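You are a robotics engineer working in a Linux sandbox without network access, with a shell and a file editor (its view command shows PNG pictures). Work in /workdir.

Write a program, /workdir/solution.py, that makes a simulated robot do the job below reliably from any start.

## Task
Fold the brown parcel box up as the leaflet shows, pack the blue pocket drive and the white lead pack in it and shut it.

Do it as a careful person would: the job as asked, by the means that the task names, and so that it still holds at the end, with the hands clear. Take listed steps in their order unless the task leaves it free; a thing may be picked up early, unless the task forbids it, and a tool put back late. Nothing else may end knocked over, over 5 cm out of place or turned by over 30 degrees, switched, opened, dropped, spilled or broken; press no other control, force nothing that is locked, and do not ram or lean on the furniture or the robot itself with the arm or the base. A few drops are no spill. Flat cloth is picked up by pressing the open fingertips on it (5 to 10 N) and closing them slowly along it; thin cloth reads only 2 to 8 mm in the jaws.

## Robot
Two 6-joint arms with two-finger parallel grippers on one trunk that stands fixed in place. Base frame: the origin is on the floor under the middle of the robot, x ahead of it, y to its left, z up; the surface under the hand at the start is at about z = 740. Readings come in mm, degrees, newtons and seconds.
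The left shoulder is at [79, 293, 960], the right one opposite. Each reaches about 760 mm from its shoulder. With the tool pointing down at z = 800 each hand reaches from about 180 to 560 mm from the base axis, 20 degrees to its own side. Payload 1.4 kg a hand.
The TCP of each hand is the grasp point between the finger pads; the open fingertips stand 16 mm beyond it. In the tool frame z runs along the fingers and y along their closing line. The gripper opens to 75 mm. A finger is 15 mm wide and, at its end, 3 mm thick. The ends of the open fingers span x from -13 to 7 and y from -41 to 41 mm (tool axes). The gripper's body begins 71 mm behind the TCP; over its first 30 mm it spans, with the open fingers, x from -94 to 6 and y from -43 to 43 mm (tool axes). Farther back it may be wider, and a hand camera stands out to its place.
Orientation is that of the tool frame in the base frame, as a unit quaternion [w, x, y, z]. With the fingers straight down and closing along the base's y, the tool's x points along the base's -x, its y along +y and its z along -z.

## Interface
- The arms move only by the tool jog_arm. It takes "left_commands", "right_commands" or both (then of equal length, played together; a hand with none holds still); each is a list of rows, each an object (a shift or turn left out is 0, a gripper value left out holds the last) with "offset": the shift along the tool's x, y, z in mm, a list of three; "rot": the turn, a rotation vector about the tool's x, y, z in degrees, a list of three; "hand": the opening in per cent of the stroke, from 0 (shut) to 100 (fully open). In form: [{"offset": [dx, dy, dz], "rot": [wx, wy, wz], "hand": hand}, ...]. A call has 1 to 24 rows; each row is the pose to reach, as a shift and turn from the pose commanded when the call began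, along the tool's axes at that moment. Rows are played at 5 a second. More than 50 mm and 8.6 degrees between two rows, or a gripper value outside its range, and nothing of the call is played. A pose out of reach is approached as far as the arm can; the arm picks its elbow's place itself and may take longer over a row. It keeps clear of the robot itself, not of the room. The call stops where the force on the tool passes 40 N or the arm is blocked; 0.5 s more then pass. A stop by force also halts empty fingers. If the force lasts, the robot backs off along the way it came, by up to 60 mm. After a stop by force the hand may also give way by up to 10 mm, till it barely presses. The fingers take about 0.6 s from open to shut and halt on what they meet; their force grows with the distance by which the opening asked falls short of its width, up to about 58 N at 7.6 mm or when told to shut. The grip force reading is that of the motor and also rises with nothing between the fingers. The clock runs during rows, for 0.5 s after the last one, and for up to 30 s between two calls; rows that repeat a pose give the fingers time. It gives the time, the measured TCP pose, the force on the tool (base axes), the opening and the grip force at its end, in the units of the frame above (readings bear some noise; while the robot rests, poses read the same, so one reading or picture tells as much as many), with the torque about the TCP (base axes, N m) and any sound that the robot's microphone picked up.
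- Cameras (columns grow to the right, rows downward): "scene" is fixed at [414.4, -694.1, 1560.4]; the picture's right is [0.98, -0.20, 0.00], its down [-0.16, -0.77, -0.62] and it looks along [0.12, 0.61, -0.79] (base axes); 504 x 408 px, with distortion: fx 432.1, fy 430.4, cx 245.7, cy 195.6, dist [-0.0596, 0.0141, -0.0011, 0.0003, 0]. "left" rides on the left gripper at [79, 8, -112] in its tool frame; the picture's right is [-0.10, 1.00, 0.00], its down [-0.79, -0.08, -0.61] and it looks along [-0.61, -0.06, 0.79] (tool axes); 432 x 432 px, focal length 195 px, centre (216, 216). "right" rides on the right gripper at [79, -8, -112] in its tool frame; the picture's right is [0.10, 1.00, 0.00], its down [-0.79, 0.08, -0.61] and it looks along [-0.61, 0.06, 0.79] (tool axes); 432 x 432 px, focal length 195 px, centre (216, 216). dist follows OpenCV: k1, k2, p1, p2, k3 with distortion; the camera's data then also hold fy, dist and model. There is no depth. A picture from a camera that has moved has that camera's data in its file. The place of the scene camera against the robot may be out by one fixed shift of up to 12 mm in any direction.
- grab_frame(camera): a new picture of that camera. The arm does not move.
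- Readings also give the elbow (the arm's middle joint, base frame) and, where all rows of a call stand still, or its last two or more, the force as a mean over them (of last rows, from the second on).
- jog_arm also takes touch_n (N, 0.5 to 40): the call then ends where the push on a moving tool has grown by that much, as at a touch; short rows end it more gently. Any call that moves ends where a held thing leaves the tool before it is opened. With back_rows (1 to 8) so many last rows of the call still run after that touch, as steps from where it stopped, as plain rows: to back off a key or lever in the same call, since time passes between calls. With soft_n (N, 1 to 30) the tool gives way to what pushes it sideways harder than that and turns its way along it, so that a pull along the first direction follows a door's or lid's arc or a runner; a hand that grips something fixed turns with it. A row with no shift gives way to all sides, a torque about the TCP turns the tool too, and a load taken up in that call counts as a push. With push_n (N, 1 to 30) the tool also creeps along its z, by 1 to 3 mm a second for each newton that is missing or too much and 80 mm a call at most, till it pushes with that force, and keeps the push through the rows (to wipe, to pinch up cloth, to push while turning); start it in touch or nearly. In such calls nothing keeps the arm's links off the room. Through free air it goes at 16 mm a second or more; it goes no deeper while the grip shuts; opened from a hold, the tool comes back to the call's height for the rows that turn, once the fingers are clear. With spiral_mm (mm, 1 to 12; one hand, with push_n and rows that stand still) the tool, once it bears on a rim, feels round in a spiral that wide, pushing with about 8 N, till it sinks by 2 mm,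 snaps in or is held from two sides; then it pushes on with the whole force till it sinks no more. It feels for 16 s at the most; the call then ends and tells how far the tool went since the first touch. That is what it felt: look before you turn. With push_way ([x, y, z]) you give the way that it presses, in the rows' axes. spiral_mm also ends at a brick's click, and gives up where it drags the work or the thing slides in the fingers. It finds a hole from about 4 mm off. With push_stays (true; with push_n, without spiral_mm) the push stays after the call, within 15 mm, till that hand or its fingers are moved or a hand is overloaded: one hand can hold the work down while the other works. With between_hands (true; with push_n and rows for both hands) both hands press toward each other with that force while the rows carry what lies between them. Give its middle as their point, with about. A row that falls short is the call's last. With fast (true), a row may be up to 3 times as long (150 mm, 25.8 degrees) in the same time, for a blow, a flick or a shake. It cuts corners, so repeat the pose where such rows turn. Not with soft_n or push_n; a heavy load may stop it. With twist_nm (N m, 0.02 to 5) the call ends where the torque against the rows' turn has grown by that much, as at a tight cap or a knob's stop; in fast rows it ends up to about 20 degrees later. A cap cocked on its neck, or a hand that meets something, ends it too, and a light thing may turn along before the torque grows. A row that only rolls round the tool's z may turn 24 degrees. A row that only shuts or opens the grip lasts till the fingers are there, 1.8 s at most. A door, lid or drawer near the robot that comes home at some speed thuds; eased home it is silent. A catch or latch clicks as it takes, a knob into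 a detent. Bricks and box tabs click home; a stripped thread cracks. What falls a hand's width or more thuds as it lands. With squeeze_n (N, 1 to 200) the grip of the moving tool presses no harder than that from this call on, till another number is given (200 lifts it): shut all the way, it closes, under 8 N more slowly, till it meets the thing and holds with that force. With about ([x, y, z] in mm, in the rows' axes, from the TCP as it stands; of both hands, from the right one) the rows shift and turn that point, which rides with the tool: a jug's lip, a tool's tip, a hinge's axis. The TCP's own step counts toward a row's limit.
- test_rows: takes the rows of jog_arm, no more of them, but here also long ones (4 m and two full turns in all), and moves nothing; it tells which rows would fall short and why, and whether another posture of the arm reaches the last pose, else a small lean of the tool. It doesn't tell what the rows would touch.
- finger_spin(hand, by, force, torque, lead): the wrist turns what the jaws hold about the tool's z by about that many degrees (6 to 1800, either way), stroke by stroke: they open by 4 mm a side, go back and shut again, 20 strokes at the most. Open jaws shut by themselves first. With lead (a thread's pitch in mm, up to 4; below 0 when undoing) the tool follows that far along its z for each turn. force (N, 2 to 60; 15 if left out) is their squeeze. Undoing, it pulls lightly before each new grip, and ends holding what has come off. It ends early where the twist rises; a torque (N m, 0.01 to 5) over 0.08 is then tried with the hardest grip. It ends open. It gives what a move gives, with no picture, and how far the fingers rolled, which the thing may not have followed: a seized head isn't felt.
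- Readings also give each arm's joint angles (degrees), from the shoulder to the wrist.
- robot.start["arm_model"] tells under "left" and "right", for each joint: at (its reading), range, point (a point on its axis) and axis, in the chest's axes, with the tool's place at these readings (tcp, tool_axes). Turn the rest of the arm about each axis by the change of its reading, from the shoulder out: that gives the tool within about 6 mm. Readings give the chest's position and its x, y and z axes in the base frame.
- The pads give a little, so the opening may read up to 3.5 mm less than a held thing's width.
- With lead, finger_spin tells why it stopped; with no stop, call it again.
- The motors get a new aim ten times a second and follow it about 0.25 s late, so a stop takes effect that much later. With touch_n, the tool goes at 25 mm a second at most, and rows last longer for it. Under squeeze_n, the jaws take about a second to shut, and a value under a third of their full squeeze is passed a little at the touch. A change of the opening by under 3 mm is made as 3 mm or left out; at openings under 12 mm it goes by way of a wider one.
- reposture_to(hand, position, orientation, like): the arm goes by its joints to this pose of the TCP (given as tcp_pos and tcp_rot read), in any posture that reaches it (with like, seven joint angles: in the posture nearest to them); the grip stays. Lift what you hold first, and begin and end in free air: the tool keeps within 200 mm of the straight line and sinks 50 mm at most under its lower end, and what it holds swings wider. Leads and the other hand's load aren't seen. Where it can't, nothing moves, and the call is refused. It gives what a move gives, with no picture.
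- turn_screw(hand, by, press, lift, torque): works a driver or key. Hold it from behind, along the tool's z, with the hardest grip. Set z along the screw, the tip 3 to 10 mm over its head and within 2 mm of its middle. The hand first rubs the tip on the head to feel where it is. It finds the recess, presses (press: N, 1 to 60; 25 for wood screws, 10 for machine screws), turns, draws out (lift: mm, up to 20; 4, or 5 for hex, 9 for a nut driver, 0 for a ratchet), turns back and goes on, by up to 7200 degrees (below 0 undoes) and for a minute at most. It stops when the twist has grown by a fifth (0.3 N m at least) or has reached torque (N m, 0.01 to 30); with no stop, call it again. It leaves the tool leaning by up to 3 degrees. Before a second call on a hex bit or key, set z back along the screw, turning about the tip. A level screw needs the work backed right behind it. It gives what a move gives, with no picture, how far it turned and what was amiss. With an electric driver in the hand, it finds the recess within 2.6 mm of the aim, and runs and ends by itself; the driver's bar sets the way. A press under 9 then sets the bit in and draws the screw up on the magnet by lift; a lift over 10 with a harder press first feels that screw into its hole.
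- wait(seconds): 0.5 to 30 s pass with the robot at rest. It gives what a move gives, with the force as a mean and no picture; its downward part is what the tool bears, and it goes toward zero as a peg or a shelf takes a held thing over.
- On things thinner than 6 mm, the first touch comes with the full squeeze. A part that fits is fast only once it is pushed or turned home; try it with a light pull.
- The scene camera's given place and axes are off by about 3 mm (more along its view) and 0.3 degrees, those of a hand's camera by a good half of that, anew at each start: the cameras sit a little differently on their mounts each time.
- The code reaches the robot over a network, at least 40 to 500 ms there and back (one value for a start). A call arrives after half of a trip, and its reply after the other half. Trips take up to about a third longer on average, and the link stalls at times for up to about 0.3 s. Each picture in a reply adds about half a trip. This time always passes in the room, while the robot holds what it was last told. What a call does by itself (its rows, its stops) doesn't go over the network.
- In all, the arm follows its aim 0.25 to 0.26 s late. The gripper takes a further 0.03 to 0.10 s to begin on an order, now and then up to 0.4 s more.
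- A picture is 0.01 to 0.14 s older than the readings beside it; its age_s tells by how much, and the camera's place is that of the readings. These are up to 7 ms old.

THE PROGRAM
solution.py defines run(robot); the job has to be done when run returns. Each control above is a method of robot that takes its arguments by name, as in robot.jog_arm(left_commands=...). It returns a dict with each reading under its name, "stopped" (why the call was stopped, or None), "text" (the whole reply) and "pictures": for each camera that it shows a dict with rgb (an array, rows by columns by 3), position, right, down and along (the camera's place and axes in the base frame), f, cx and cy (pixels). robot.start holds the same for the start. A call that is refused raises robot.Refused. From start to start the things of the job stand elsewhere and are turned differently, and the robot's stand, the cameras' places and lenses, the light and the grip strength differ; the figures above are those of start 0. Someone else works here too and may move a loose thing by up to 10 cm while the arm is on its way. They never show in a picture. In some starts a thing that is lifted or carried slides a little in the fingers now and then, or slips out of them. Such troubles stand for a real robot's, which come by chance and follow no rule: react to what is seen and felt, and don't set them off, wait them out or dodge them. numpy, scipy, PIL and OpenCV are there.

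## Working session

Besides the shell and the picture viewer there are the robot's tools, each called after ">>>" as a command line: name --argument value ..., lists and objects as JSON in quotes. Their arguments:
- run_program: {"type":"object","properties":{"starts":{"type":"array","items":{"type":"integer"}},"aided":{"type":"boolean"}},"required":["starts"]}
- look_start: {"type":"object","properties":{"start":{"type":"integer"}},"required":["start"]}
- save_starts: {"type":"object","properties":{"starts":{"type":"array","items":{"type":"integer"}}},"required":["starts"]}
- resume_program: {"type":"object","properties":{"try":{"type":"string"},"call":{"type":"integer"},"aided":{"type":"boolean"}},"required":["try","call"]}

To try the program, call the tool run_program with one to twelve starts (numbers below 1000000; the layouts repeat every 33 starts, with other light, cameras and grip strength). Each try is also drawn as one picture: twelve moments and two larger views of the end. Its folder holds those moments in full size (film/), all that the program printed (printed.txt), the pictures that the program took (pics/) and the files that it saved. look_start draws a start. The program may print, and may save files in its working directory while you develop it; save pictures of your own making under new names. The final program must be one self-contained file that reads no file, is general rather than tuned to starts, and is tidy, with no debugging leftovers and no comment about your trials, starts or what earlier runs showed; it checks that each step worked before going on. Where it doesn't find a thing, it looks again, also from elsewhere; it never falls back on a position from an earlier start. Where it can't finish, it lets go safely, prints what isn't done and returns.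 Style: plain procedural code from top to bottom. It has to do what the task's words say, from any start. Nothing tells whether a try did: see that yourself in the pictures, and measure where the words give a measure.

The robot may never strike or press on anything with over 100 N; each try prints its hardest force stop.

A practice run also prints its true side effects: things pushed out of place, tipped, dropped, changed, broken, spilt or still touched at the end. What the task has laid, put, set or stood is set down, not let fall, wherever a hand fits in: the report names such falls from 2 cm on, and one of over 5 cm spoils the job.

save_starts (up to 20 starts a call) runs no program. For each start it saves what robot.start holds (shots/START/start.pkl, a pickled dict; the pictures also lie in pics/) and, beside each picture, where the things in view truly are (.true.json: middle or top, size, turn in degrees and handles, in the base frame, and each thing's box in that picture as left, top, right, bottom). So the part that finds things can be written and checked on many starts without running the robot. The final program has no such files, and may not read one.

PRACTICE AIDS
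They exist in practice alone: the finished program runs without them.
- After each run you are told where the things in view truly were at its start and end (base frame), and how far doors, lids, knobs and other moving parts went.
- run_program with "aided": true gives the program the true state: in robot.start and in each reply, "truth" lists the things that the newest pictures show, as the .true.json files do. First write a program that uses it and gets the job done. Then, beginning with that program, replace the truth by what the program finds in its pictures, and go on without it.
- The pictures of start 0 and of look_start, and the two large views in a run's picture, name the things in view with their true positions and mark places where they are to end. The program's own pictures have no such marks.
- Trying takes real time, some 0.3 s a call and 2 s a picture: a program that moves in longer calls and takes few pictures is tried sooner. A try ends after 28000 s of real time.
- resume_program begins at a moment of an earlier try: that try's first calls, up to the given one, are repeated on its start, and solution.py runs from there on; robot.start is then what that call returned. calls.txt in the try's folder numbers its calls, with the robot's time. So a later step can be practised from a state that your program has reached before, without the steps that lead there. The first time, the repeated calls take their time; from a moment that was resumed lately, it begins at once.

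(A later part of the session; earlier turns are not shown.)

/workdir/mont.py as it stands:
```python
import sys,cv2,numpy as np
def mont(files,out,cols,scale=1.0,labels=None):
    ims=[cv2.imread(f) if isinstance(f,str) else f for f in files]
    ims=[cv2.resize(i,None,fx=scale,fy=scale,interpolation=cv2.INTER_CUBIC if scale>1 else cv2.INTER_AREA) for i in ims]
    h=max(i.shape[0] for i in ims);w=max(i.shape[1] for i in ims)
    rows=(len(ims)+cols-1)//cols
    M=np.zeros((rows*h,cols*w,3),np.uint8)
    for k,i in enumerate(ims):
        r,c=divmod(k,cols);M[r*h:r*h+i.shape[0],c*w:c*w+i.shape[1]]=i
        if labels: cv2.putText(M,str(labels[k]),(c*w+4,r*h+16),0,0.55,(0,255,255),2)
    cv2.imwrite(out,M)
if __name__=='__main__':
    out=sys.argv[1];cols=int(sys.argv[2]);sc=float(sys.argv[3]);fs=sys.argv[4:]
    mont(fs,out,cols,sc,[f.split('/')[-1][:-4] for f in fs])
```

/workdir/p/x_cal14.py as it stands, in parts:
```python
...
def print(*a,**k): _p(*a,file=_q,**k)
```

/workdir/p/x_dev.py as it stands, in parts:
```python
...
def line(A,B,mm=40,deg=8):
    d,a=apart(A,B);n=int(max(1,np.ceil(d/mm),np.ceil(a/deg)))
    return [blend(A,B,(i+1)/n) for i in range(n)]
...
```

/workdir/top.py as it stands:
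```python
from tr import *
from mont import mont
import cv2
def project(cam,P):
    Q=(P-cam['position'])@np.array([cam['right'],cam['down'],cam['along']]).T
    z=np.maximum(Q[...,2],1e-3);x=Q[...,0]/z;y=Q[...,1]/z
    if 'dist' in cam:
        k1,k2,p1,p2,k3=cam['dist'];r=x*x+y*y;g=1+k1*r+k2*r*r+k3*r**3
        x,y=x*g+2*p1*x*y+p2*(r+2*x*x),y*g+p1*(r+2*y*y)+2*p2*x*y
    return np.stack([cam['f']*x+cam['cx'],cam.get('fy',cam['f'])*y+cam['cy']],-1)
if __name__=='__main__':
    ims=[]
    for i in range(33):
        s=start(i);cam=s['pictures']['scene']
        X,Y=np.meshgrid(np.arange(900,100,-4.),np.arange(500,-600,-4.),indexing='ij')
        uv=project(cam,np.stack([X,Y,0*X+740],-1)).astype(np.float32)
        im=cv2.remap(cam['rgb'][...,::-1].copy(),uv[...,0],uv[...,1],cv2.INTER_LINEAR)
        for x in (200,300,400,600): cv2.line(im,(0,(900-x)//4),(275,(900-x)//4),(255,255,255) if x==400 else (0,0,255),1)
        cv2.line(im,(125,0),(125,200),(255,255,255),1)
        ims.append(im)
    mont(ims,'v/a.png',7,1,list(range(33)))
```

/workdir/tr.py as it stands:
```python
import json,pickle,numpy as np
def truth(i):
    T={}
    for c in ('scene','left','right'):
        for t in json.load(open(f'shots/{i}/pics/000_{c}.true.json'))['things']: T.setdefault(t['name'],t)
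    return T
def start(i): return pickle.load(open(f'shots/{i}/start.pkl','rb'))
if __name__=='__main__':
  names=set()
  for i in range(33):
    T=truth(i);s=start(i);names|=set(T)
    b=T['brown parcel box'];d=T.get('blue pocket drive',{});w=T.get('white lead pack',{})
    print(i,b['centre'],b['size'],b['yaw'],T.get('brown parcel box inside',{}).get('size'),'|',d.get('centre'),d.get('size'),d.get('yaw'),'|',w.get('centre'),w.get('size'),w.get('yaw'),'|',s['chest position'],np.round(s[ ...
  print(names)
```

```bash
cd /workdir; cat cal1.py cal4.py top2.py; ls shots/0 shots/0/*; cat shots/0/pics/*scene.true.json | head -c 3000
```

```text
import sys,pickle,cv2,numpy as np
for f in ('a_motion','b_model'): exec(open(f'p/{f}.py').read())
from mont import mont
OWN,PTS,NRM=edge_samples(4.)
NAMES=list(PANELS)
def silhouette(pic,V,frames):
    "V: box->camera. returns sample idx, local pts, uv, normal"
    F=np.array([frames[n] for n in NAMES])[OWN]
    tf=lambda P:np.einsum('nij,nj->ni',F[:,:3,:3],P)+F[:,:3,3]
    px=lambda P:pixels(pic,at(V,tf(P)))
    uv=px(PTS);t=px(PTS+np.cross(Z,NRM))-uv;n=np.stack([t[:,1],-t[:,0]],1);n/=np.linalg.norm(n,axis=1)[:,None]+1e-9
    n*=np.sign(((px(PTS+NRM)-uv)*n).sum(1))[:,None]
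    face=np.sign(((px(PTS+Z)-uv)*n).sum(1))
    P=PTS+face[:,None]*Z*CARD/2
    uv=px(P);eye=inv(V)[:3,3];W=tf(P);C=at(V,W)
    outc=C+np.column_stack([n,0*face])*(C[:,2:]/pic['f'])*2.5
    ok=(C[:,2]>20)&np.isinf(first_hit(eye,at(inv(V),outc),frames))&(uv>6).all(1)&(uv<np.array(pic['rgb'].shape[1::-1])-7).all(1)
    return np.nonzero(ok)[0],P[ok],uv[ok],n[ok]
def find(pic,uv,n,rng):
    im=pic['rgb'].astype(np.float32)
    s=np.arange(-rng-3,rng+3.01,.5)
    prof=sample(im,uv[:,None]+s[None,:,None]*n[:,None])
    c=(prof[...,0]-prof[...,1])/(prof.sum(-1)+20)*3
    ins=(c[:,:-12]+c[:,1:-11]+c[:,2:-10])/3;outs=(c[:,12:]+c[:,11:-1]+c[:,10:-2])/3
    g=(c[:,4:-8]-c[:,8:-4])
    sc=np.where((ins>.1)&(ins<.45)&(outs<-.12),g*(1-.3*np.abs(s[6:-6])/rng),0)
    k=sc.argmax(1);i=np.arange(len(k));ok=sc[i,k]>.05
    lin=prof[...,0]-prof[...,1]
    w=np.stack([lin[i,k+j] for j in range(13)],1)
    a=w[:,:3].mean(1);b=w[:,-3:].mean(1)
    fr=np.clip((w-b[:,None])/(a-b+1e-6)[:,None],0,1).sum(1)
    d=s[k]+(fr-.5)*.5
    return d,ok
def fit(pic,V0,frames,wr=1/5.,wt=1/15.):
    x=np.zeros(6)
    mk=lambda x:frame(x[3:],turn(x[:3],1))@V0
    for rng in (25,16,10,6,3,3):
        V=mk(x);idx,P,uv,n=silhouette(pic,V,frames);d,ok=find(pic,uv,n,rng)
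        W=P[ok]+Z*1.5;tg=(uv+d[:,None]*n)[ok];n=n[ok]
        res=lambda x:np.concatenate([((pixels(pic,at(mk(x),W))-tg)*n).sum(1),x[:3]*wr,x[3:]*wt])
        r=least_squares(res,x,loss='cauchy',f_scale=max(rng/6,.6));x=r.x
    return mk(x),r,idx[ok],P[ok],tg,n
if __name__=='__main__':
  out=[]
  for run in sys.argv[1:]:
    L=pickle.load(open(run+'/log.pkl','rb'))
    t=[t for t in L[0]['last']['truth'] if t['name']=='brown parcel box'][0]
    B=frame([*t['centre'][:2],740],turn(Z,t['yaw']));fr=panel_frames({});ims=[]
    for e in L:
        pic=e['pic'];C=camera_pose(pic);V,r,idx,P,tg,n=fit(pic,inv(C)@B,fr)
        Ct=B@inv(V);h=e['cam'];T=read_pose(e['last'],h);Tt=Ct@inv(C)@T
        cov=np.linalg.inv(r.jac.T@r.jac)*.25
        rms=np.sqrt(np.mean(np.minimum(r.fun[:-6]**2,4)))
        print(h[0],len(idx),'rms %.2f'%rms,'dp',(Tt[:3,3]-T[:3,3]).round(1),'dr',turn_vector(Tt[:3,:3]@T[:3,:3].T).round(1),'cmd',(T[:3,3]-e['cmd'][h][:3,3]).round(1),round(apart(T,e['cmd'][h])[1],1))
        out.append(dict(run=run,h=h,V=V,B=B,C=C,T=T,Tt=Tt,q=read_joints(e['last'],h),cov=cov,idx=idx,P=P,tg=tg,n=n,rms=rms,cmd=e['cmd'][h],pic=pic,last=e['last']))
  pickle.dump(out,open('cal.pkl','wb'))
import sys,pickle,cv2,numpy as np
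for f in ('a_motion','b_model'): exec(open(f'p/{f}.py').read())
np.set_printoptions(suppress=True,linewidth=200,precision=2)
D=pickle.load(open('cal.pkl','rb'))
for g in sorted({(d['run'],d['h']) for d in D}):
    G=[d for d in D if (d['run'],d['h'])==g]
    for d in G:
        w,U=np.linalg.eigh(d['cov']+np.diag([.1**2]*3+[.5**2]*3));d['W']=(U/np.sqrt(w)).T
    def res(x):
        r=[]
        for d in G:
            C=true_pose(d['h'],d['T'],x)@inv(d['T'])@d['C']@frame(x[14:17],turn(x[11:14],1));E=inv(C)@d['B']@inv(d['V'])
            r.append(d['W']@np.r_[turn_vector(E[:3,:3]),E[:3,3]])
        return np.r_[np.concatenate(r),(x-ARM_MEAN)/ARM_SPREAD]
    r=least_squares(res,ARM_MEAN,loss='soft_l1',f_scale=2,x_scale=ARM_SPREAD);print(g,round(r.cost),r.x.round(2).tolist())
from top import *
ims=[]
for i in range(33):
    s=start(i);cam=s['pictures']['scene']
    X,Y=np.meshgrid(np.arange(900,100,-4.),np.arange(500,-800,-4.),indexing='ij')
    uv=project(cam,np.stack([X,Y,0*X+740],-1)).astype(np.float32)
    im=cv2.remap(cam['rgb'][...,::-1].copy(),uv[...,0],uv[...,1],cv2.INTER_LINEAR)
    for x in (200,400,600): cv2.line(im,(0,(900-x)//4),(325,(900-x)//4),(255,255,255) if x==400 else (0,0,255),1)
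    for y in (300,0,-300): cv2.line(im,((500-y)//4,0),((500-y)//4,200),(255,255,255) if y==0 else (0,0,255),1)
    ims.append(im)
mont(ims,'v/a.png',6,1,list(range(33)))
shots/0/start.pkl

shots/0:
pics
start.pkl

shots/0/pics:
000_left.json
000_left.png
000_left.true.json
000_right.json
000_right.png
000_right.true.json
000_scene.json
000_scene.png
000_scene.true.json
{"time_s": 0.0, "things": [{"name": "brown parcel box", "centre": [527.0, -114.0, 741.0], "size": [168.0, 163.0, 3.0], "yaw": 167.0, "tilt": 0, "foot_top_z": [740.0, 743.0], "box": [205, 188, 282, 246]}, {"name": "blue pocket drive", "centre": [673.0, 95.0, 748.0], "size": [98.0, 54.0, 17.0], "yaw": -155.0, "tilt": 0, "foot_top_z": [740.0, 757.0], "box": [262, 129, 302, 157]}, {"name": "brown parcel box inside", "top": [527.0, -115.0, 743.0], "size": [141.0, 126.0], "yaw": 167.0}, {"name": "white lead pack", "centre": [490.0, 202.0, 750.0], "size": [100.0, 50.0, 20.0], "yaw": -130.0, "tilt": 0, "foot_top_z": [740.0, 760.0], "box": [191, 109, 226, 141]}, {"name": "brown parcel box lid flap", "centre": [460.0, -410.0, 741.0], "handles": [[458.0, -422.0, 741.0]], "moves": "turns", "axis": [-0.98, 0.22, 0.0], "pivot": [465.0, -390.0, 741.0], "now": 0.0, "shut_open": [90.0, 0.0], "box": [252, 335, 279, 357]}, {"name": "brown parcel box right front ear", "centre": [445.0, 15.0, 741.0], "handles": [[454.0, 36.0, 741.0]], "moves": "turns", "axis": [0.98, -0.22, 0.0], "pivot": [438.0, -13.0, 741.0], "now": -0.0, "shut_open": [90.0, 0.0], "box": [191, 170, 211, 189]}, {"name": "brown parcel box right lid wing", "centre": [385.0, -297.0, 741.0], "handles": [[369.0, -305.0, 741.0]], "moves": "turns", "axis": [0.22, 0.98, 0.0], "pivot": [404.0, -298.0, 741.0], "now": 0.0, "shut_open": [90.0, 0.0], "box": [194, 267, 205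, 308]}, {"name": "brown parcel box inner wall", "centre": [562.0, 44.0, 741.0], "handles": [[566.0, 60.0, 741.0]], "moves": "turns", "axis": [0.98, -0.22, 0.0], "pivot": [557.0, 21.0, 741.0], "now": 0.0, "shut_open": [90.0, 0.0], "box": [213, 156, 277, 171]}, {"name": "brown parcel box lid", "centre": [482.0, -316.0, 741.0], "moves": "turns", "axis": [-0.98, 0.22, 0.0], "pivot": [498.0, -241.0, 741.0], "now": 0.0, "shut_open": [90.0, 0.0], "box": [201, 264, 281, 335]}, {"name": "brown parcel box wall top", "centre": [556.0, 17.0, 741.0], "moves": "turns", "axis": [0.98, -0.22, 0.0], "pivot": [556.0, 14.0, 741.0], "now": -0.0, "shut_open": [90.0, 0.0], "box": [213, 170, 277, 174]}, {"name": "brown parcel box front wall", "centre": [550.0, -10.0, 741.0], "moves": "turns", "axis": [0.98, -0.22, 0.0], "pivot": [545.0, -34.0, 741.0], "now": -0.0, "shut_open": [90.0, 0.0], "box": [210, 172, 280, 189]}, {"name": "brown parcel box right side", "centre": [421.0, -90.0, 741.0], "moves": "turns", "axis": [0.22, 0.98, 0.0], "pivot": [445.0, -95.0, 741.0], "now": 0.0, "shut_open": [90.0, 0.0], "box": [183, 188, 210, 243]}, {"name": "brown parcel box left lid wing", "centre": [577.0, -340.0, 741.0], "handles": [[588.0, -355.0, 741.0]], "moves": "turns", "axis": [-0.22, -0.98, 0.0], "pivot": [559.0, -333.0, 741.0], "now": 0.0, "shut_open": [90.0, 0.0], "box": [280, 268, 301, 332]}, {"name": "brown parcel box right back ear", "centre": [398.0, -193.0, 741.0], "handles": [[398.0, -214.0, 741.0]], "moves": "turns", "axis": [-0.98, 0.22, 0.0], "pivot": [403.0, -1
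```

View /workdir/start0/pics/000_scene.png

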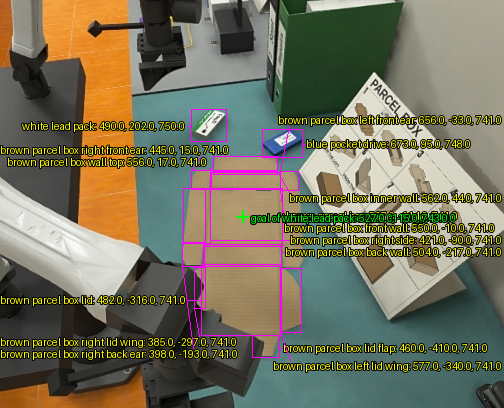

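```bash
cd /workdir; cat top.py mont.py; python3 top2.py; python3 tr.py | cut -c1-260
```

```text
from tr import *
from mont import mont
import cv2
def project(cam,P):
    Q=(P-cam['position'])@np.array([cam['right'],cam['down'],cam['along']]).T
    z=np.maximum(Q[...,2],1e-3);x=Q[...,0]/z;y=Q[...,1]/z
    if 'dist' in cam:
        k1,k2,p1,p2,k3=cam['dist'];r=x*x+y*y;g=1+k1*r+k2*r*r+k3*r**3
        x,y=x*g+2*p1*x*y+p2*(r+2*x*x),y*g+p1*(r+2*y*y)+2*p2*x*y
    return np.stack([cam['f']*x+cam['cx'],cam.get('fy',cam['f'])*y+cam['cy']],-1)
if __name__=='__main__':
    ims=[]
    for i in range(33):
        s=start(i);cam=s['pictures']['scene']
        X,Y=np.meshgrid(np.arange(900,100,-4.),np.arange(500,-600,-4.),indexing='ij')
        uv=project(cam,np.stack([X,Y,0*X+740],-1)).astype(np.float32)
        im=cv2.remap(cam['rgb'][...,::-1].copy(),uv[...,0],uv[...,1],cv2.INTER_LINEAR)
        for x in (200,300,400,600): cv2.line(im,(0,(900-x)//4),(275,(900-x)//4),(255,255,255) if x==400 else (0,0,255),1)
        cv2.line(im,(125,0),(125,200),(255,255,255),1)
        ims.append(im)
    mont(ims,'v/a.png',7,1,list(range(33)))
import sys,cv2,numpy as np
def mont(files,out,cols,scale=1.0,labels=None):
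    ims=[cv2.imread(f) if isinstance(f,str) else f for f in files]
    ims=[cv2.resize(i,None,fx=scale,fy=scale,interpolation=cv2.INTER_CUBIC if scale>1 else cv2.INTER_AREA) for i in ims]
    h=max(i.shape[0] for i in ims);w=max(i.shape[1] for i in ims)
    rows=(len(ims)+cols-1)//cols
    M=np.zeros((rows*h,cols*w,3),np.uint8)
    for k,i in enumerate(ims):
        r,c=divmod(k,cols);M[r*h:r*h+i.shape[0],c*w:c*w+i.shape[1]]=i
        if labels: cv2.putText(M,str(labels[k]),(c*w+4,r*h+16),0,0.55,(0,255,255),2)
    cv2.imwrite(out,M)
if __name__=='__main__':
    out=sys.argv[1];cols=int(sys.argv[2]);sc=float(sys.argv[3]);fs=sys.argv[4:]
    mont(fs,out,cols,sc,[f.split('/')[-1][:-4] for f in fs])
0 [527.0, -114.0, 741.0] [168.0, 163.0, 3.0] 167.0 [141.0, 126.0] | [673.0, 95.0, 748.0] [98.0, 54.0, 17.0] -155.0 | [490.0, 202.0, 750.0] [100.0, 50.0, 20.0] -130.0 | [0.1, -0.0, 960.0] [ 414. -694. 1560.] 432.1
1 [473.0, -213.0, 741.0] [168.0, 163.0, 3.0] 170.0 [141.0, 126.0] | [705.0, 28.0, 748.0] [98.0, 54.0, 17.0] -50.0 | [517.0, 82.0, 750.0] [100.0, 50.0, 20.0] 52.0 | [0.0, -0.0, 959.9] [  -3. -672. 1492.] 391.5
2 [328.0, -24.0, 741.0] [168.0, 163.0, 3.0] -169.0 [141.0, 126.0] | [448.0, 198.0, 748.0] [98.0, 54.0, 17.0] -48.0 | [317.0, 272.0, 750.0] [100.0, 50.0, 20.0] 179.0 | [0.2, -0.0, 960.2] [  54.  682. 1357.] 498.6
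3 [530.0, -216.0, 741.0] [168.0, 163.0, 3.0] 19.0 [141.0, 126.0] | [510.0, 257.0, 748.0] [98.0, 54.0, 17.0] -13.0 | [362.0, 261.0, 750.0] [100.0, 50.0, 20.0] 112.0 | [-0.0, -0.1, 960.0] [ 262. -129. 1835.] 441.2
4 [347.0, -66.0, 741.0] [168.0, 163.0, 3.0] -164.0 [141.0, 126.0] | [453.0, 267.0, 748.0] [98.0, 54.0, 17.0] -146.0 | [325.0, 302.0, 750.0] [100.0, 50.0, 20.0] -8.0 | [0.1, -0.1, 960.0] [  23. -567. 1541.] 477.6
5 [442.0, -165.0, 741.0] [168.0, 163.0, 3.0] 154.0 [141.0, 126.0] | [371.0, 81.0, 748.0] [98.0, 54.0, 17.0] -137.0 | [378.0, 275.0, 750.0] [100.0, 50.0, 20.0] 163.0 | [0.1, 0.2, 959.9] [ 368. -648. 1628.] 393.4
6 [520.0, -166.0, 741.0] [168.0, 163.0, 3.0] 171.0 [141.0, 126.0] | [534.0, 242.0, 748.0] [98.0, 54.0, 17.0] 31.0 | [428.0, 55.0, 750.0] [100.0, 50.0, 20.0] -154.0 | [0.1, -0.0, 959.8] [ 202.  290. 1801.] 480.9
7 [483.0, -44.0, 741.0] [168.0, 163.0, 3.0] -172.0 [141.0, 126.0] | [561.0, 262.0, 748.0] [98.0, 54.0, 17.0] -153.0 | [374.0, 235.0, 750.0] [100.0, 50.0, 20.0] -160.0 | [-0.1, 0.2, 960.0] [ 150.  557. 1649.] 528.3
8 [466.0, -115.0, 741.0] [168.0, 163.0, 3.0] -4.0 [141.0, 126.0] | [597.0, 238.0, 748.0] [98.0, 54.0, 17.0] -138.0 | [364.0, 299.0, 750.0] [100.0, 50.0, 20.0] -27.0 | [0.2, 0.1, 960.1] [  98.  505. 1657.] 370.8
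9 [359.0, -65.0, 741.0] [168.0, 163.0, 3.0] 160.0 [141.0, 126.0] | [517.0, 286.0, 748.0] [98.0, 54.0, 17.0] 154.0 | [339.0, 220.0, 750.0] [100.0, 50.0, 20.0] 83.0 | [0.0, -0.0, 960.0] [ -19. -623. 1416.] 469.2
10 [363.0, -204.0, 741.0] [168.0, 163.0, 3.0] -156.0 [141.0, 126.0] | [548.0, 67.0, 748.0] [98.0, 54.0, 17.0] -38.0 | [427.0, 190.0, 750.0] [100.0, 50.0, 20.0] -90.0 | [-0.0, 0.2, 960.1] [-196.  685. 1865.] 528.3
11 [446.0, -127.0, 741.0] [168.0, 163.0, 3.0] 169.0 [141.0, 126.0] | [652.0, 154.0, 748.0] [98.0, 54.0, 17.0] -128.0 | [486.0, 143.0, 750.0] [100.0, 50.0, 20.0] -146.0 | [0.2, -0.1, 960.1] [-162.  925. 2252.] 528.3
12 [481.0, -172.0, 741.0] [168.0, 163.0, 3.0] -180.0 [141.0, 126.0] | [595.0, 264.0, 748.0] [98.0, 54.0, 17.0] -133.0 | [401.0, 112.0, 750.0] [100.0, 50.0, 20.0] 152.0 | [-0.1, -0.1, 960.0] [ 233.  742. 1959.] 528.3
13 [508.0, -79.0, 741.0] [168.0, 163.0, 3.0] 150.0 [141.0, 126.0] | [599.0, 201.0, 748.0] [98.0, 54.0, 17.0] 130.0 | [467.0, 229.0, 750.0] [100.0, 50.0, 20.0] 126.0 | [-0.2, 0.1, 960.0] [-100. 1150. 1206.] 528.3
14 [457.0, -95.0, 741.0] [168.0, 163.0, 3.0] -170.0 [141.0, 126.0] | [451.0, 251.0, 748.0] [98.0, 54.0, 17.0] 68.0 | [299.0, 215.0, 750.0] [100.0, 50.0, 20.0] -19.0 | [-0.1, -0.0, 960.2] [ 184. -693. 1569.] 501.6
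15 [451.0, -101.0, 741.0] [168.0, 163.0, 3.0] 128.0 [141.0, 126.0] | [459.0, 199.0, 748.0] [98.0, 54.0, 17.0] -170.0 | [337.0, 193.0, 750.0] [100.0, 50.0, 20.0] 135.0 | [0.1, 0.0, 959.9] [ 204. -648. 1468.] 485.3
16 [525.0, -115.0, 741.0] [168.0, 163.0, 3.0] 171.0 [141.0, 126.0] | [685.0, 164.0, 748.0] [98.0, 54.0, 17.0] -99.0 | [571.0, 231.0, 750.0] [100.0, 50.0, 20.0] 82.0 | [0.1, 0.0, 959.9] [ 227.  645. 1590.] 528.3
17 [504.0, -128.0, 741.0] [168.0, 163.0, 3.0] -156.0 [141.0, 126.0] | [554.0, 176.0, 748.0] [98.0, 54.0, 17.0] 101.0 | [464.0, 203.0, 750.0] [100.0, 50.0, 20.0] -100.0 | [0.0, 0.1, 960.0] [ 209. -604. 1634.] 490.0
18 [501.0, -174.0, 741.0] [168.0, 163.0, 3.0] 179.0 [141.0, 126.0] | [547.0, 110.0, 748.0] [98.0, 54.0, 17.0] -161.0 | [339.0, 83.0, 750.0] [100.0, 50.0, 20.0] -26.0 | [-0.0, -0.1, 960.1] [  79.  738. 1947.] 528.3
19 [395.0, 33.0, 741.0] [168.0, 163.0, 3.0] 153.0 [141.0, 126.0] | [544.0, 285.0, 748.0] [98.0, 54.0, 17.0] -98.0 | [310.0, 284.0, 750.0] [100.0, 50.0, 20.0] 73.0 | [0.1, 0.1, 960.1] [  98.  -83. 1740.] 443.4
20 [347.0, -20.0, 741.0] [168.0, 163.0, 3.0] -170.0 [141.0, 126.0] | [370.0, 213.0, 748.0] [98.0, 54.0, 17.0] 14.0 | [261.0, 299.0, 750.0] [100.0, 50.0, 20.0] 100.0 | [0.2, -0.0, 960.2] [ -66. -641. 1424.] 453.7
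21 [362.0, -195.0, 741.0] [168.0, 163.0, 3.0] -169.0 [141.0, 126.0] | [573.0, 36.0, 748.0] [98.0, 54.0, 17.0] -12.0 | [435.0, 114.0, 750.0] [100.0, 50.0, 20.0] 129.0 | [-0.0, -0.0, 960.0] [  29. -846. 1314.] 478.8
22 [479.0, -118.0, 741.0] [168.0, 163.0, 3.0] -150.0 [141.0, 126.0] | [664.0, 227.0, 748.0] [98.0, 54.0, 17.0] -12.0 | [643.0, 78.0, 750.0] [100.0, 50.0, 20.0] -112.0 | [-0.1, 0.0, 960.0] [  90. -743. 1886.] 511.3
23 [448.0, -139.0, 741.0] [168.0, 163.0, 3.0] 173.0 [141.0, 126.0] | [579.0, 123.0, 748.0] [98.0, 54.0, 17.0] -97.0 | [355.0, 197.0, 750.0] [100.0, 50.0, 20.0] 89.0 | [-0.2, -0.2, 960.0] [ 190. -699. 1529.] 415.1
24 [478.0, -90.0, 741.0] [168.0, 163.0, 3.0] 146.0 [141.0, 126.0] | [496.0, 194.0, 748.0] [98.0, 54.0, 17.0] -133.0 | [371.0, 123.0, 750.0] [100.0, 50.0, 20.0] -102.0 | [0.1, 0.1, 960.2] [ 136. -164. 1786.] 364.3
25 [512.0, -196.0, 741.0] [168.0, 163.0, 3.0] 180.0 [141.0, 126.0] | [536.0, 103.0, 748.0] [98.0, 54.0, 17.0] 95.0 | [426.0, 194.0, 750.0] [100.0, 50.0, 20.0] -101.0 | [0.0, 0.0, 960.0] [ 141. -795. 1421.] 482.3
26 [415.0, -285.0, 741.0] [168.0, 163.0, 3.0] 168.0 [141.0, 126.0] | [585.0, -8.0, 748.0] [98.0, 54.0, 17.0] 94.0 | [449.0, -2.0, 750.0] [100.0, 50.0, 20.0] 145.0 | [0.1, -0.1, 960.1] [  60.  383. 1675.] 528.3
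27 [493.0, -227.0, 741.0] [168.0, 163.0, 3.0] 173.0 [141.0, 126.0] | [614.0, 74.0, 748.0] [98.0, 54.0, 17.0] -64.0 | [349.0, 182.0, 750.0] [100.0, 50.0, 20.0] 155.0 | [-0.2, 0.0, 960.0] [ 121. -793. 1526.] 431.3
28 [466.0, -33.0, 741.0] [168.0, 163.0, 3.0] -157.0 [141.0, 126.0] | [509.0, 269.0, 748.0] [98.0, 54.0, 17.0] -119.0 | [373.0, 348.0, 750.0] [100.0, 50.0, 20.0] 14.0 | [0.1, -0.1, 959.9] [ 307. -529. 1664.] 440.0
29 [457.0, -164.0, 741.0] [168.0, 163.0, 3.0] -152.0 [141.0, 126.0] | [488.0, 108.0, 748.0] [98.0, 54.0, 17.0] -31.0 | [350.0, 128.0, 750.0] [100.0, 50.0, 20.0] 21.0 | [0.0, -0.1, 959.9] [-737.  334. 1954.] 528.3
30 [364.0, -170.0, 741.0] [168.0, 163.0, 3.0] 172.0 [141.0, 126.0] | [512.0, 75.0, 748.0] [98.0, 54.0, 17.0] -79.0 | [417.0, 129.0, 750.0] [100.0, 50.0, 20.0] 95.0 | [0.1, 0.2, 959.8] [  96. -643. 1594.] 374.9
31 [442.0, -123.0, 741.0] [168.0, 163.0, 3.0] -147.0 [141.0, 126.0] | [456.0, 182.0, 748.0] [98.0, 54.0, 17.0] 124.0 | [342.0, 141.0, 750.0] [100.0, 50.0, 20.0] -100.0 | [-0.0, 0.1, 959.9] [  15. -747. 1432.] 449.0
32 [420.0, -70.0, 741.0] [168.0, 163.0, 3.0] 153.0 [141.0, 126.0] | [506.0, 234.0, 748.0] [98.0, 54.0, 17.0] 83.0 | [402.0, 276.0, 750.0] [100.0, 50.0, 20.0] -105.0 | [-0.1, -0.2, 960.0] [-490.  844. 1934.] 528.3
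{'brown parcel box', 'brown parcel box lid', 'brown parcel box wall top', 'brown parcel box left side', 'blue pocket drive', 'brown parcel box lid flap', 'brown parcel box inside', 'brown parcel box right front ear', 'brown parcel box right lid wing', 'white l
```

View /workdir/v/a.png

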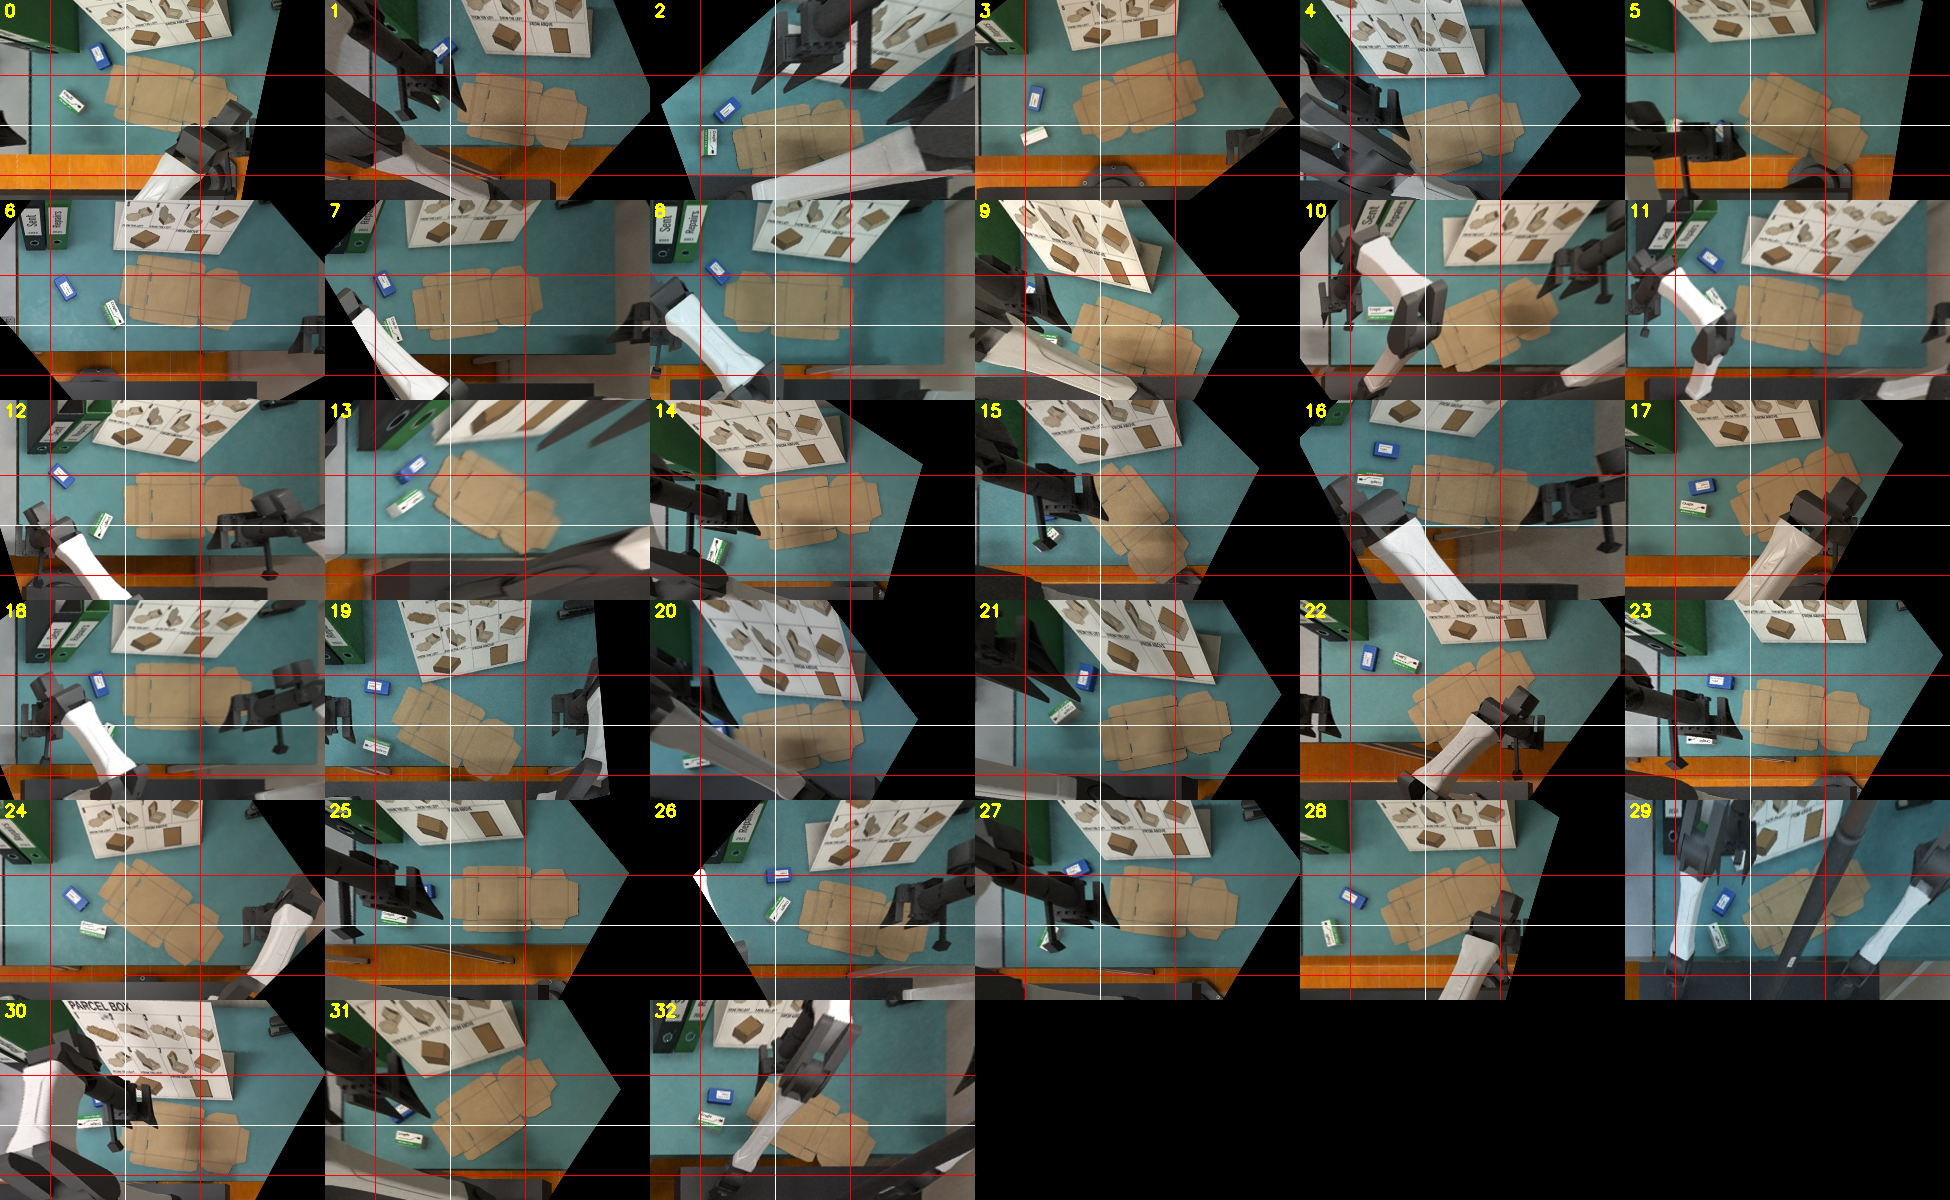

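```bash
cd /workdir; cat > lst.py <<'E'
import pickle,glob,sys
for d in sorted(glob.glob('runs/*')):
    try: L=pickle.load(open(d+'/log.pkl','rb'))
    except Exception as e: continue
    print(d[5:],''.join(e['cam'][0] for e in L),end=' | ')
E
python3 lst.py; cat > vw.py <<'E'
import pickle,glob,sys
from mont import mont
ims=[];lab=[]
for a in sys.argv[3:]:
    r,i=a.split(':');L=pickle.load(open(glob.glob(f'runs/{r}*')[0]+'/log.pkl','rb'))
    for k in i.split(','): ims.append(L[int(k)]['pic']['rgb'][...,::-1].copy());lab.append(r+':'+k)
mont(ims,'v/a.png',int(sys.argv[1]),float(sys.argv[2]),lab)
E
```

```text
004_start14 llllllllllllllllllllllrrrrrrrrrrrrrrrrrrrrrr | 004_start7 llllllllllllllllllllllrrrrrrrrrrrrrrrrrrrrrr | 005_start14 llllrsllllllslss | 006_start14 lllllss | 007_start14 lllllss | 008_start14 lllllls | 009_start14 rrrrrrs | 010_start14 rrrs | 011_start14 rrrrrs | 012_start14 rrrrrs | 013_start14 rrs | 014_start14 rrs | 016_start14 rs | 017_start14  | 018_start14 ssslr | 019_start14 lslr | 020_start14 slrll | 021_start14 slr | 022_start14 slr | 023_start14 sslrslr | 024_start14  | 025_start14  | 026_start14 sslr | 027_start14 sslr | 028_start14  | 029_start14 slr | 030_start14  | 031_start14 slr | 032_start14 l | 033_start14  | 034_start14 lrs | 035_start14 rrrs | 036_start14  | 037_start14 r | 038_start14 rrs | 039_start14 s | 040_start14  | 041_start14  | 042_start14  | 043_start14 sslr | 044_start14 sslrslr | 045_start14 sslrslr | 046_start14  | 047_start14 sslrslr | 048_start14  | 049_start14 sslrslr | 050_start14 slrslr | 051_start14 slrslr | 
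```

```bash
cd /workdir; python3 vw.py 4 1.1 014:0,1 027:1,2,3 020:1,2 034:0,1,2 038:0,1
```

```text
(no output)
```

View /workdir/v/a.png

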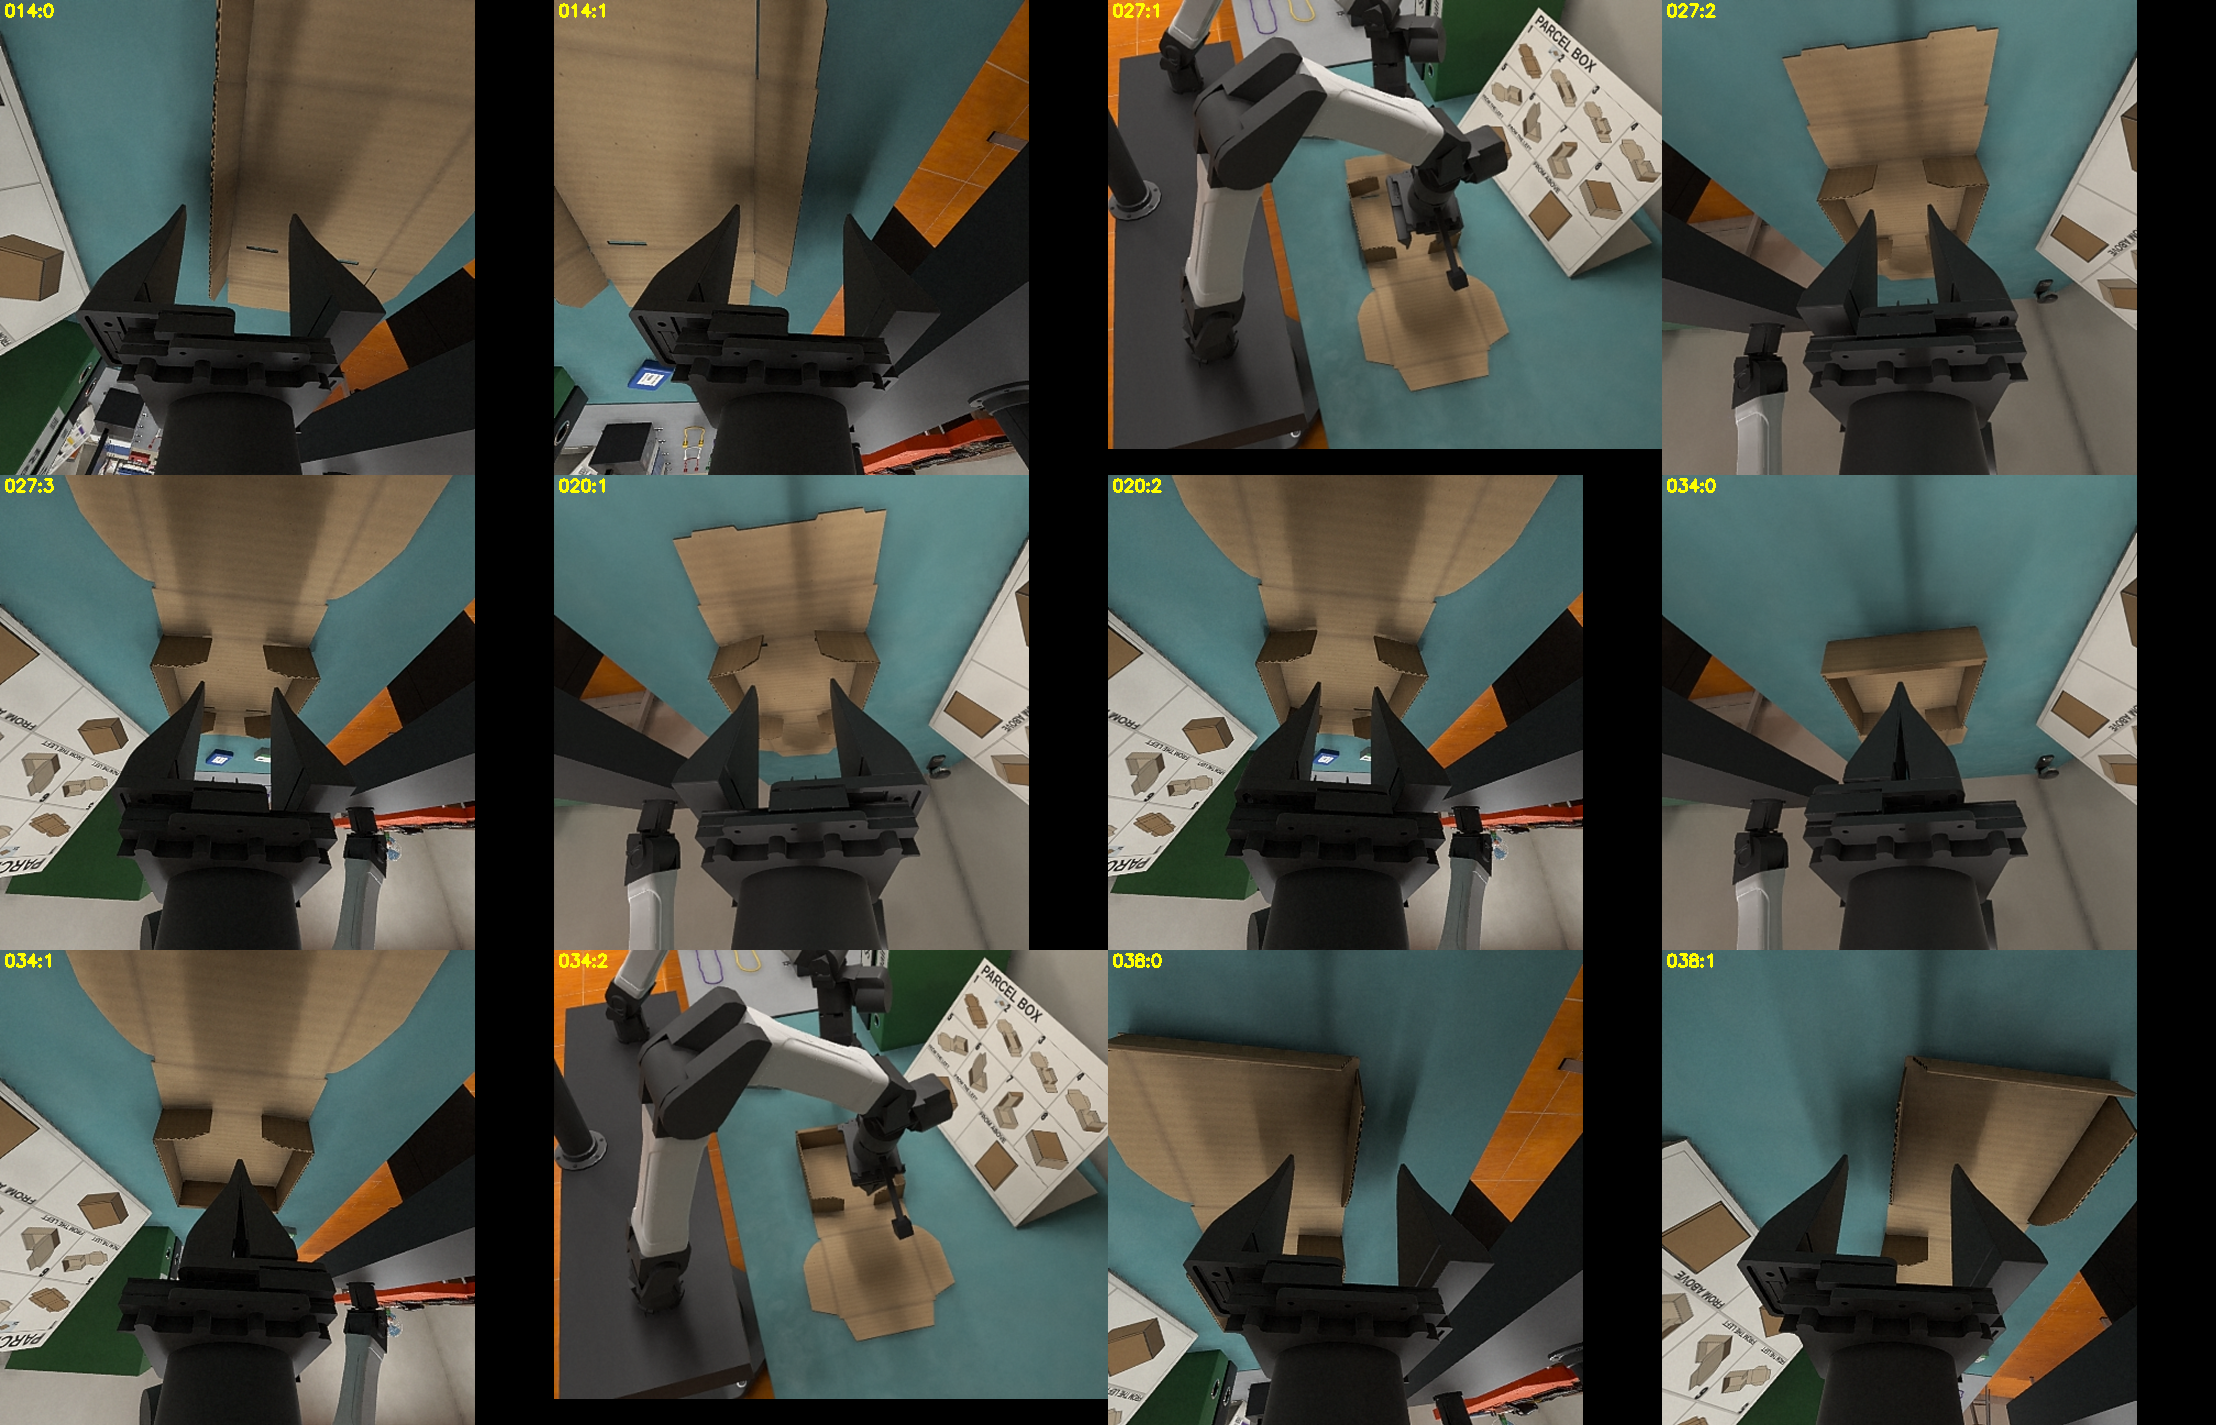

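```bash
cd /workdir
cat > col.py <<'E'
from tr import *
import cv2
for f in ('a_motion','b_model'): exec(open(f'p/{f}.py').read())
np.set_printoptions(suppress=True,linewidth=200,precision=2)
W=900;im=np.full((W,W,3),255,np.uint8)
rng=np.random.default_rng(0);teals=[]
for i in range(33):
    s=start(i);T=truth(i)
    for c,p in s['pictures'].items():
        rgb=cv2.GaussianBlur(p['rgb'].astype(np.float32),(0,0),.8)+4;L=np.log(rgb);u=L[...,0]-L[...,1];v=L[...,2]-L[...,1]
        m=(u<-.25)&(v>-.25)&(v<.35)&(rgb[...,1]>50);t=np.array([np.median(u[m]),np.median(v[m])]);teals.append([*t,np.median(rgb[...,1][m]),m.mean()])
        k=rng.integers(0,u.size,4000);k=k[rgb.reshape(-1,3)[k].max(1)>45]
        for a,b,col in zip(u.flat[k]-t[0],v.flat[k]-t[1],p['rgb'].reshape(-1,3)[k]):
            cv2.circle(im,(int(250+a*300),int(350-b*300)),1,[int(x) for x in col[::-1]],-1)
for a in np.arange(-.5,2.1,.5): cv2.line(im,(int(250+a*300),0),(int(250+a*300),W),(0,0,0));cv2.putText(im,str(a),(int(250+a*300),15),0,.5,(0,0,255))
for a in np.arange(-1.5,1.1,.5): cv2.line(im,(0,int(350-a*300)),(W,int(350-a*300)),(0,0,0));cv2.putText(im,str(a),(0,int(350-a*300)),0,.5,(0,0,255))
cv2.imwrite('v/a.png',im);teals=np.array(teals);print(teals.min(0),teals.mean(0),teals.max(0),teals.std(0))
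E
python3 col.py
```

```text
[-0.52 -0.09 84.87  0.07] [ -0.36  -0.   120.77   0.2 ] [ -0.28   0.09 209.08   0.44] [ 0.04  0.03 19.27  0.07]
```

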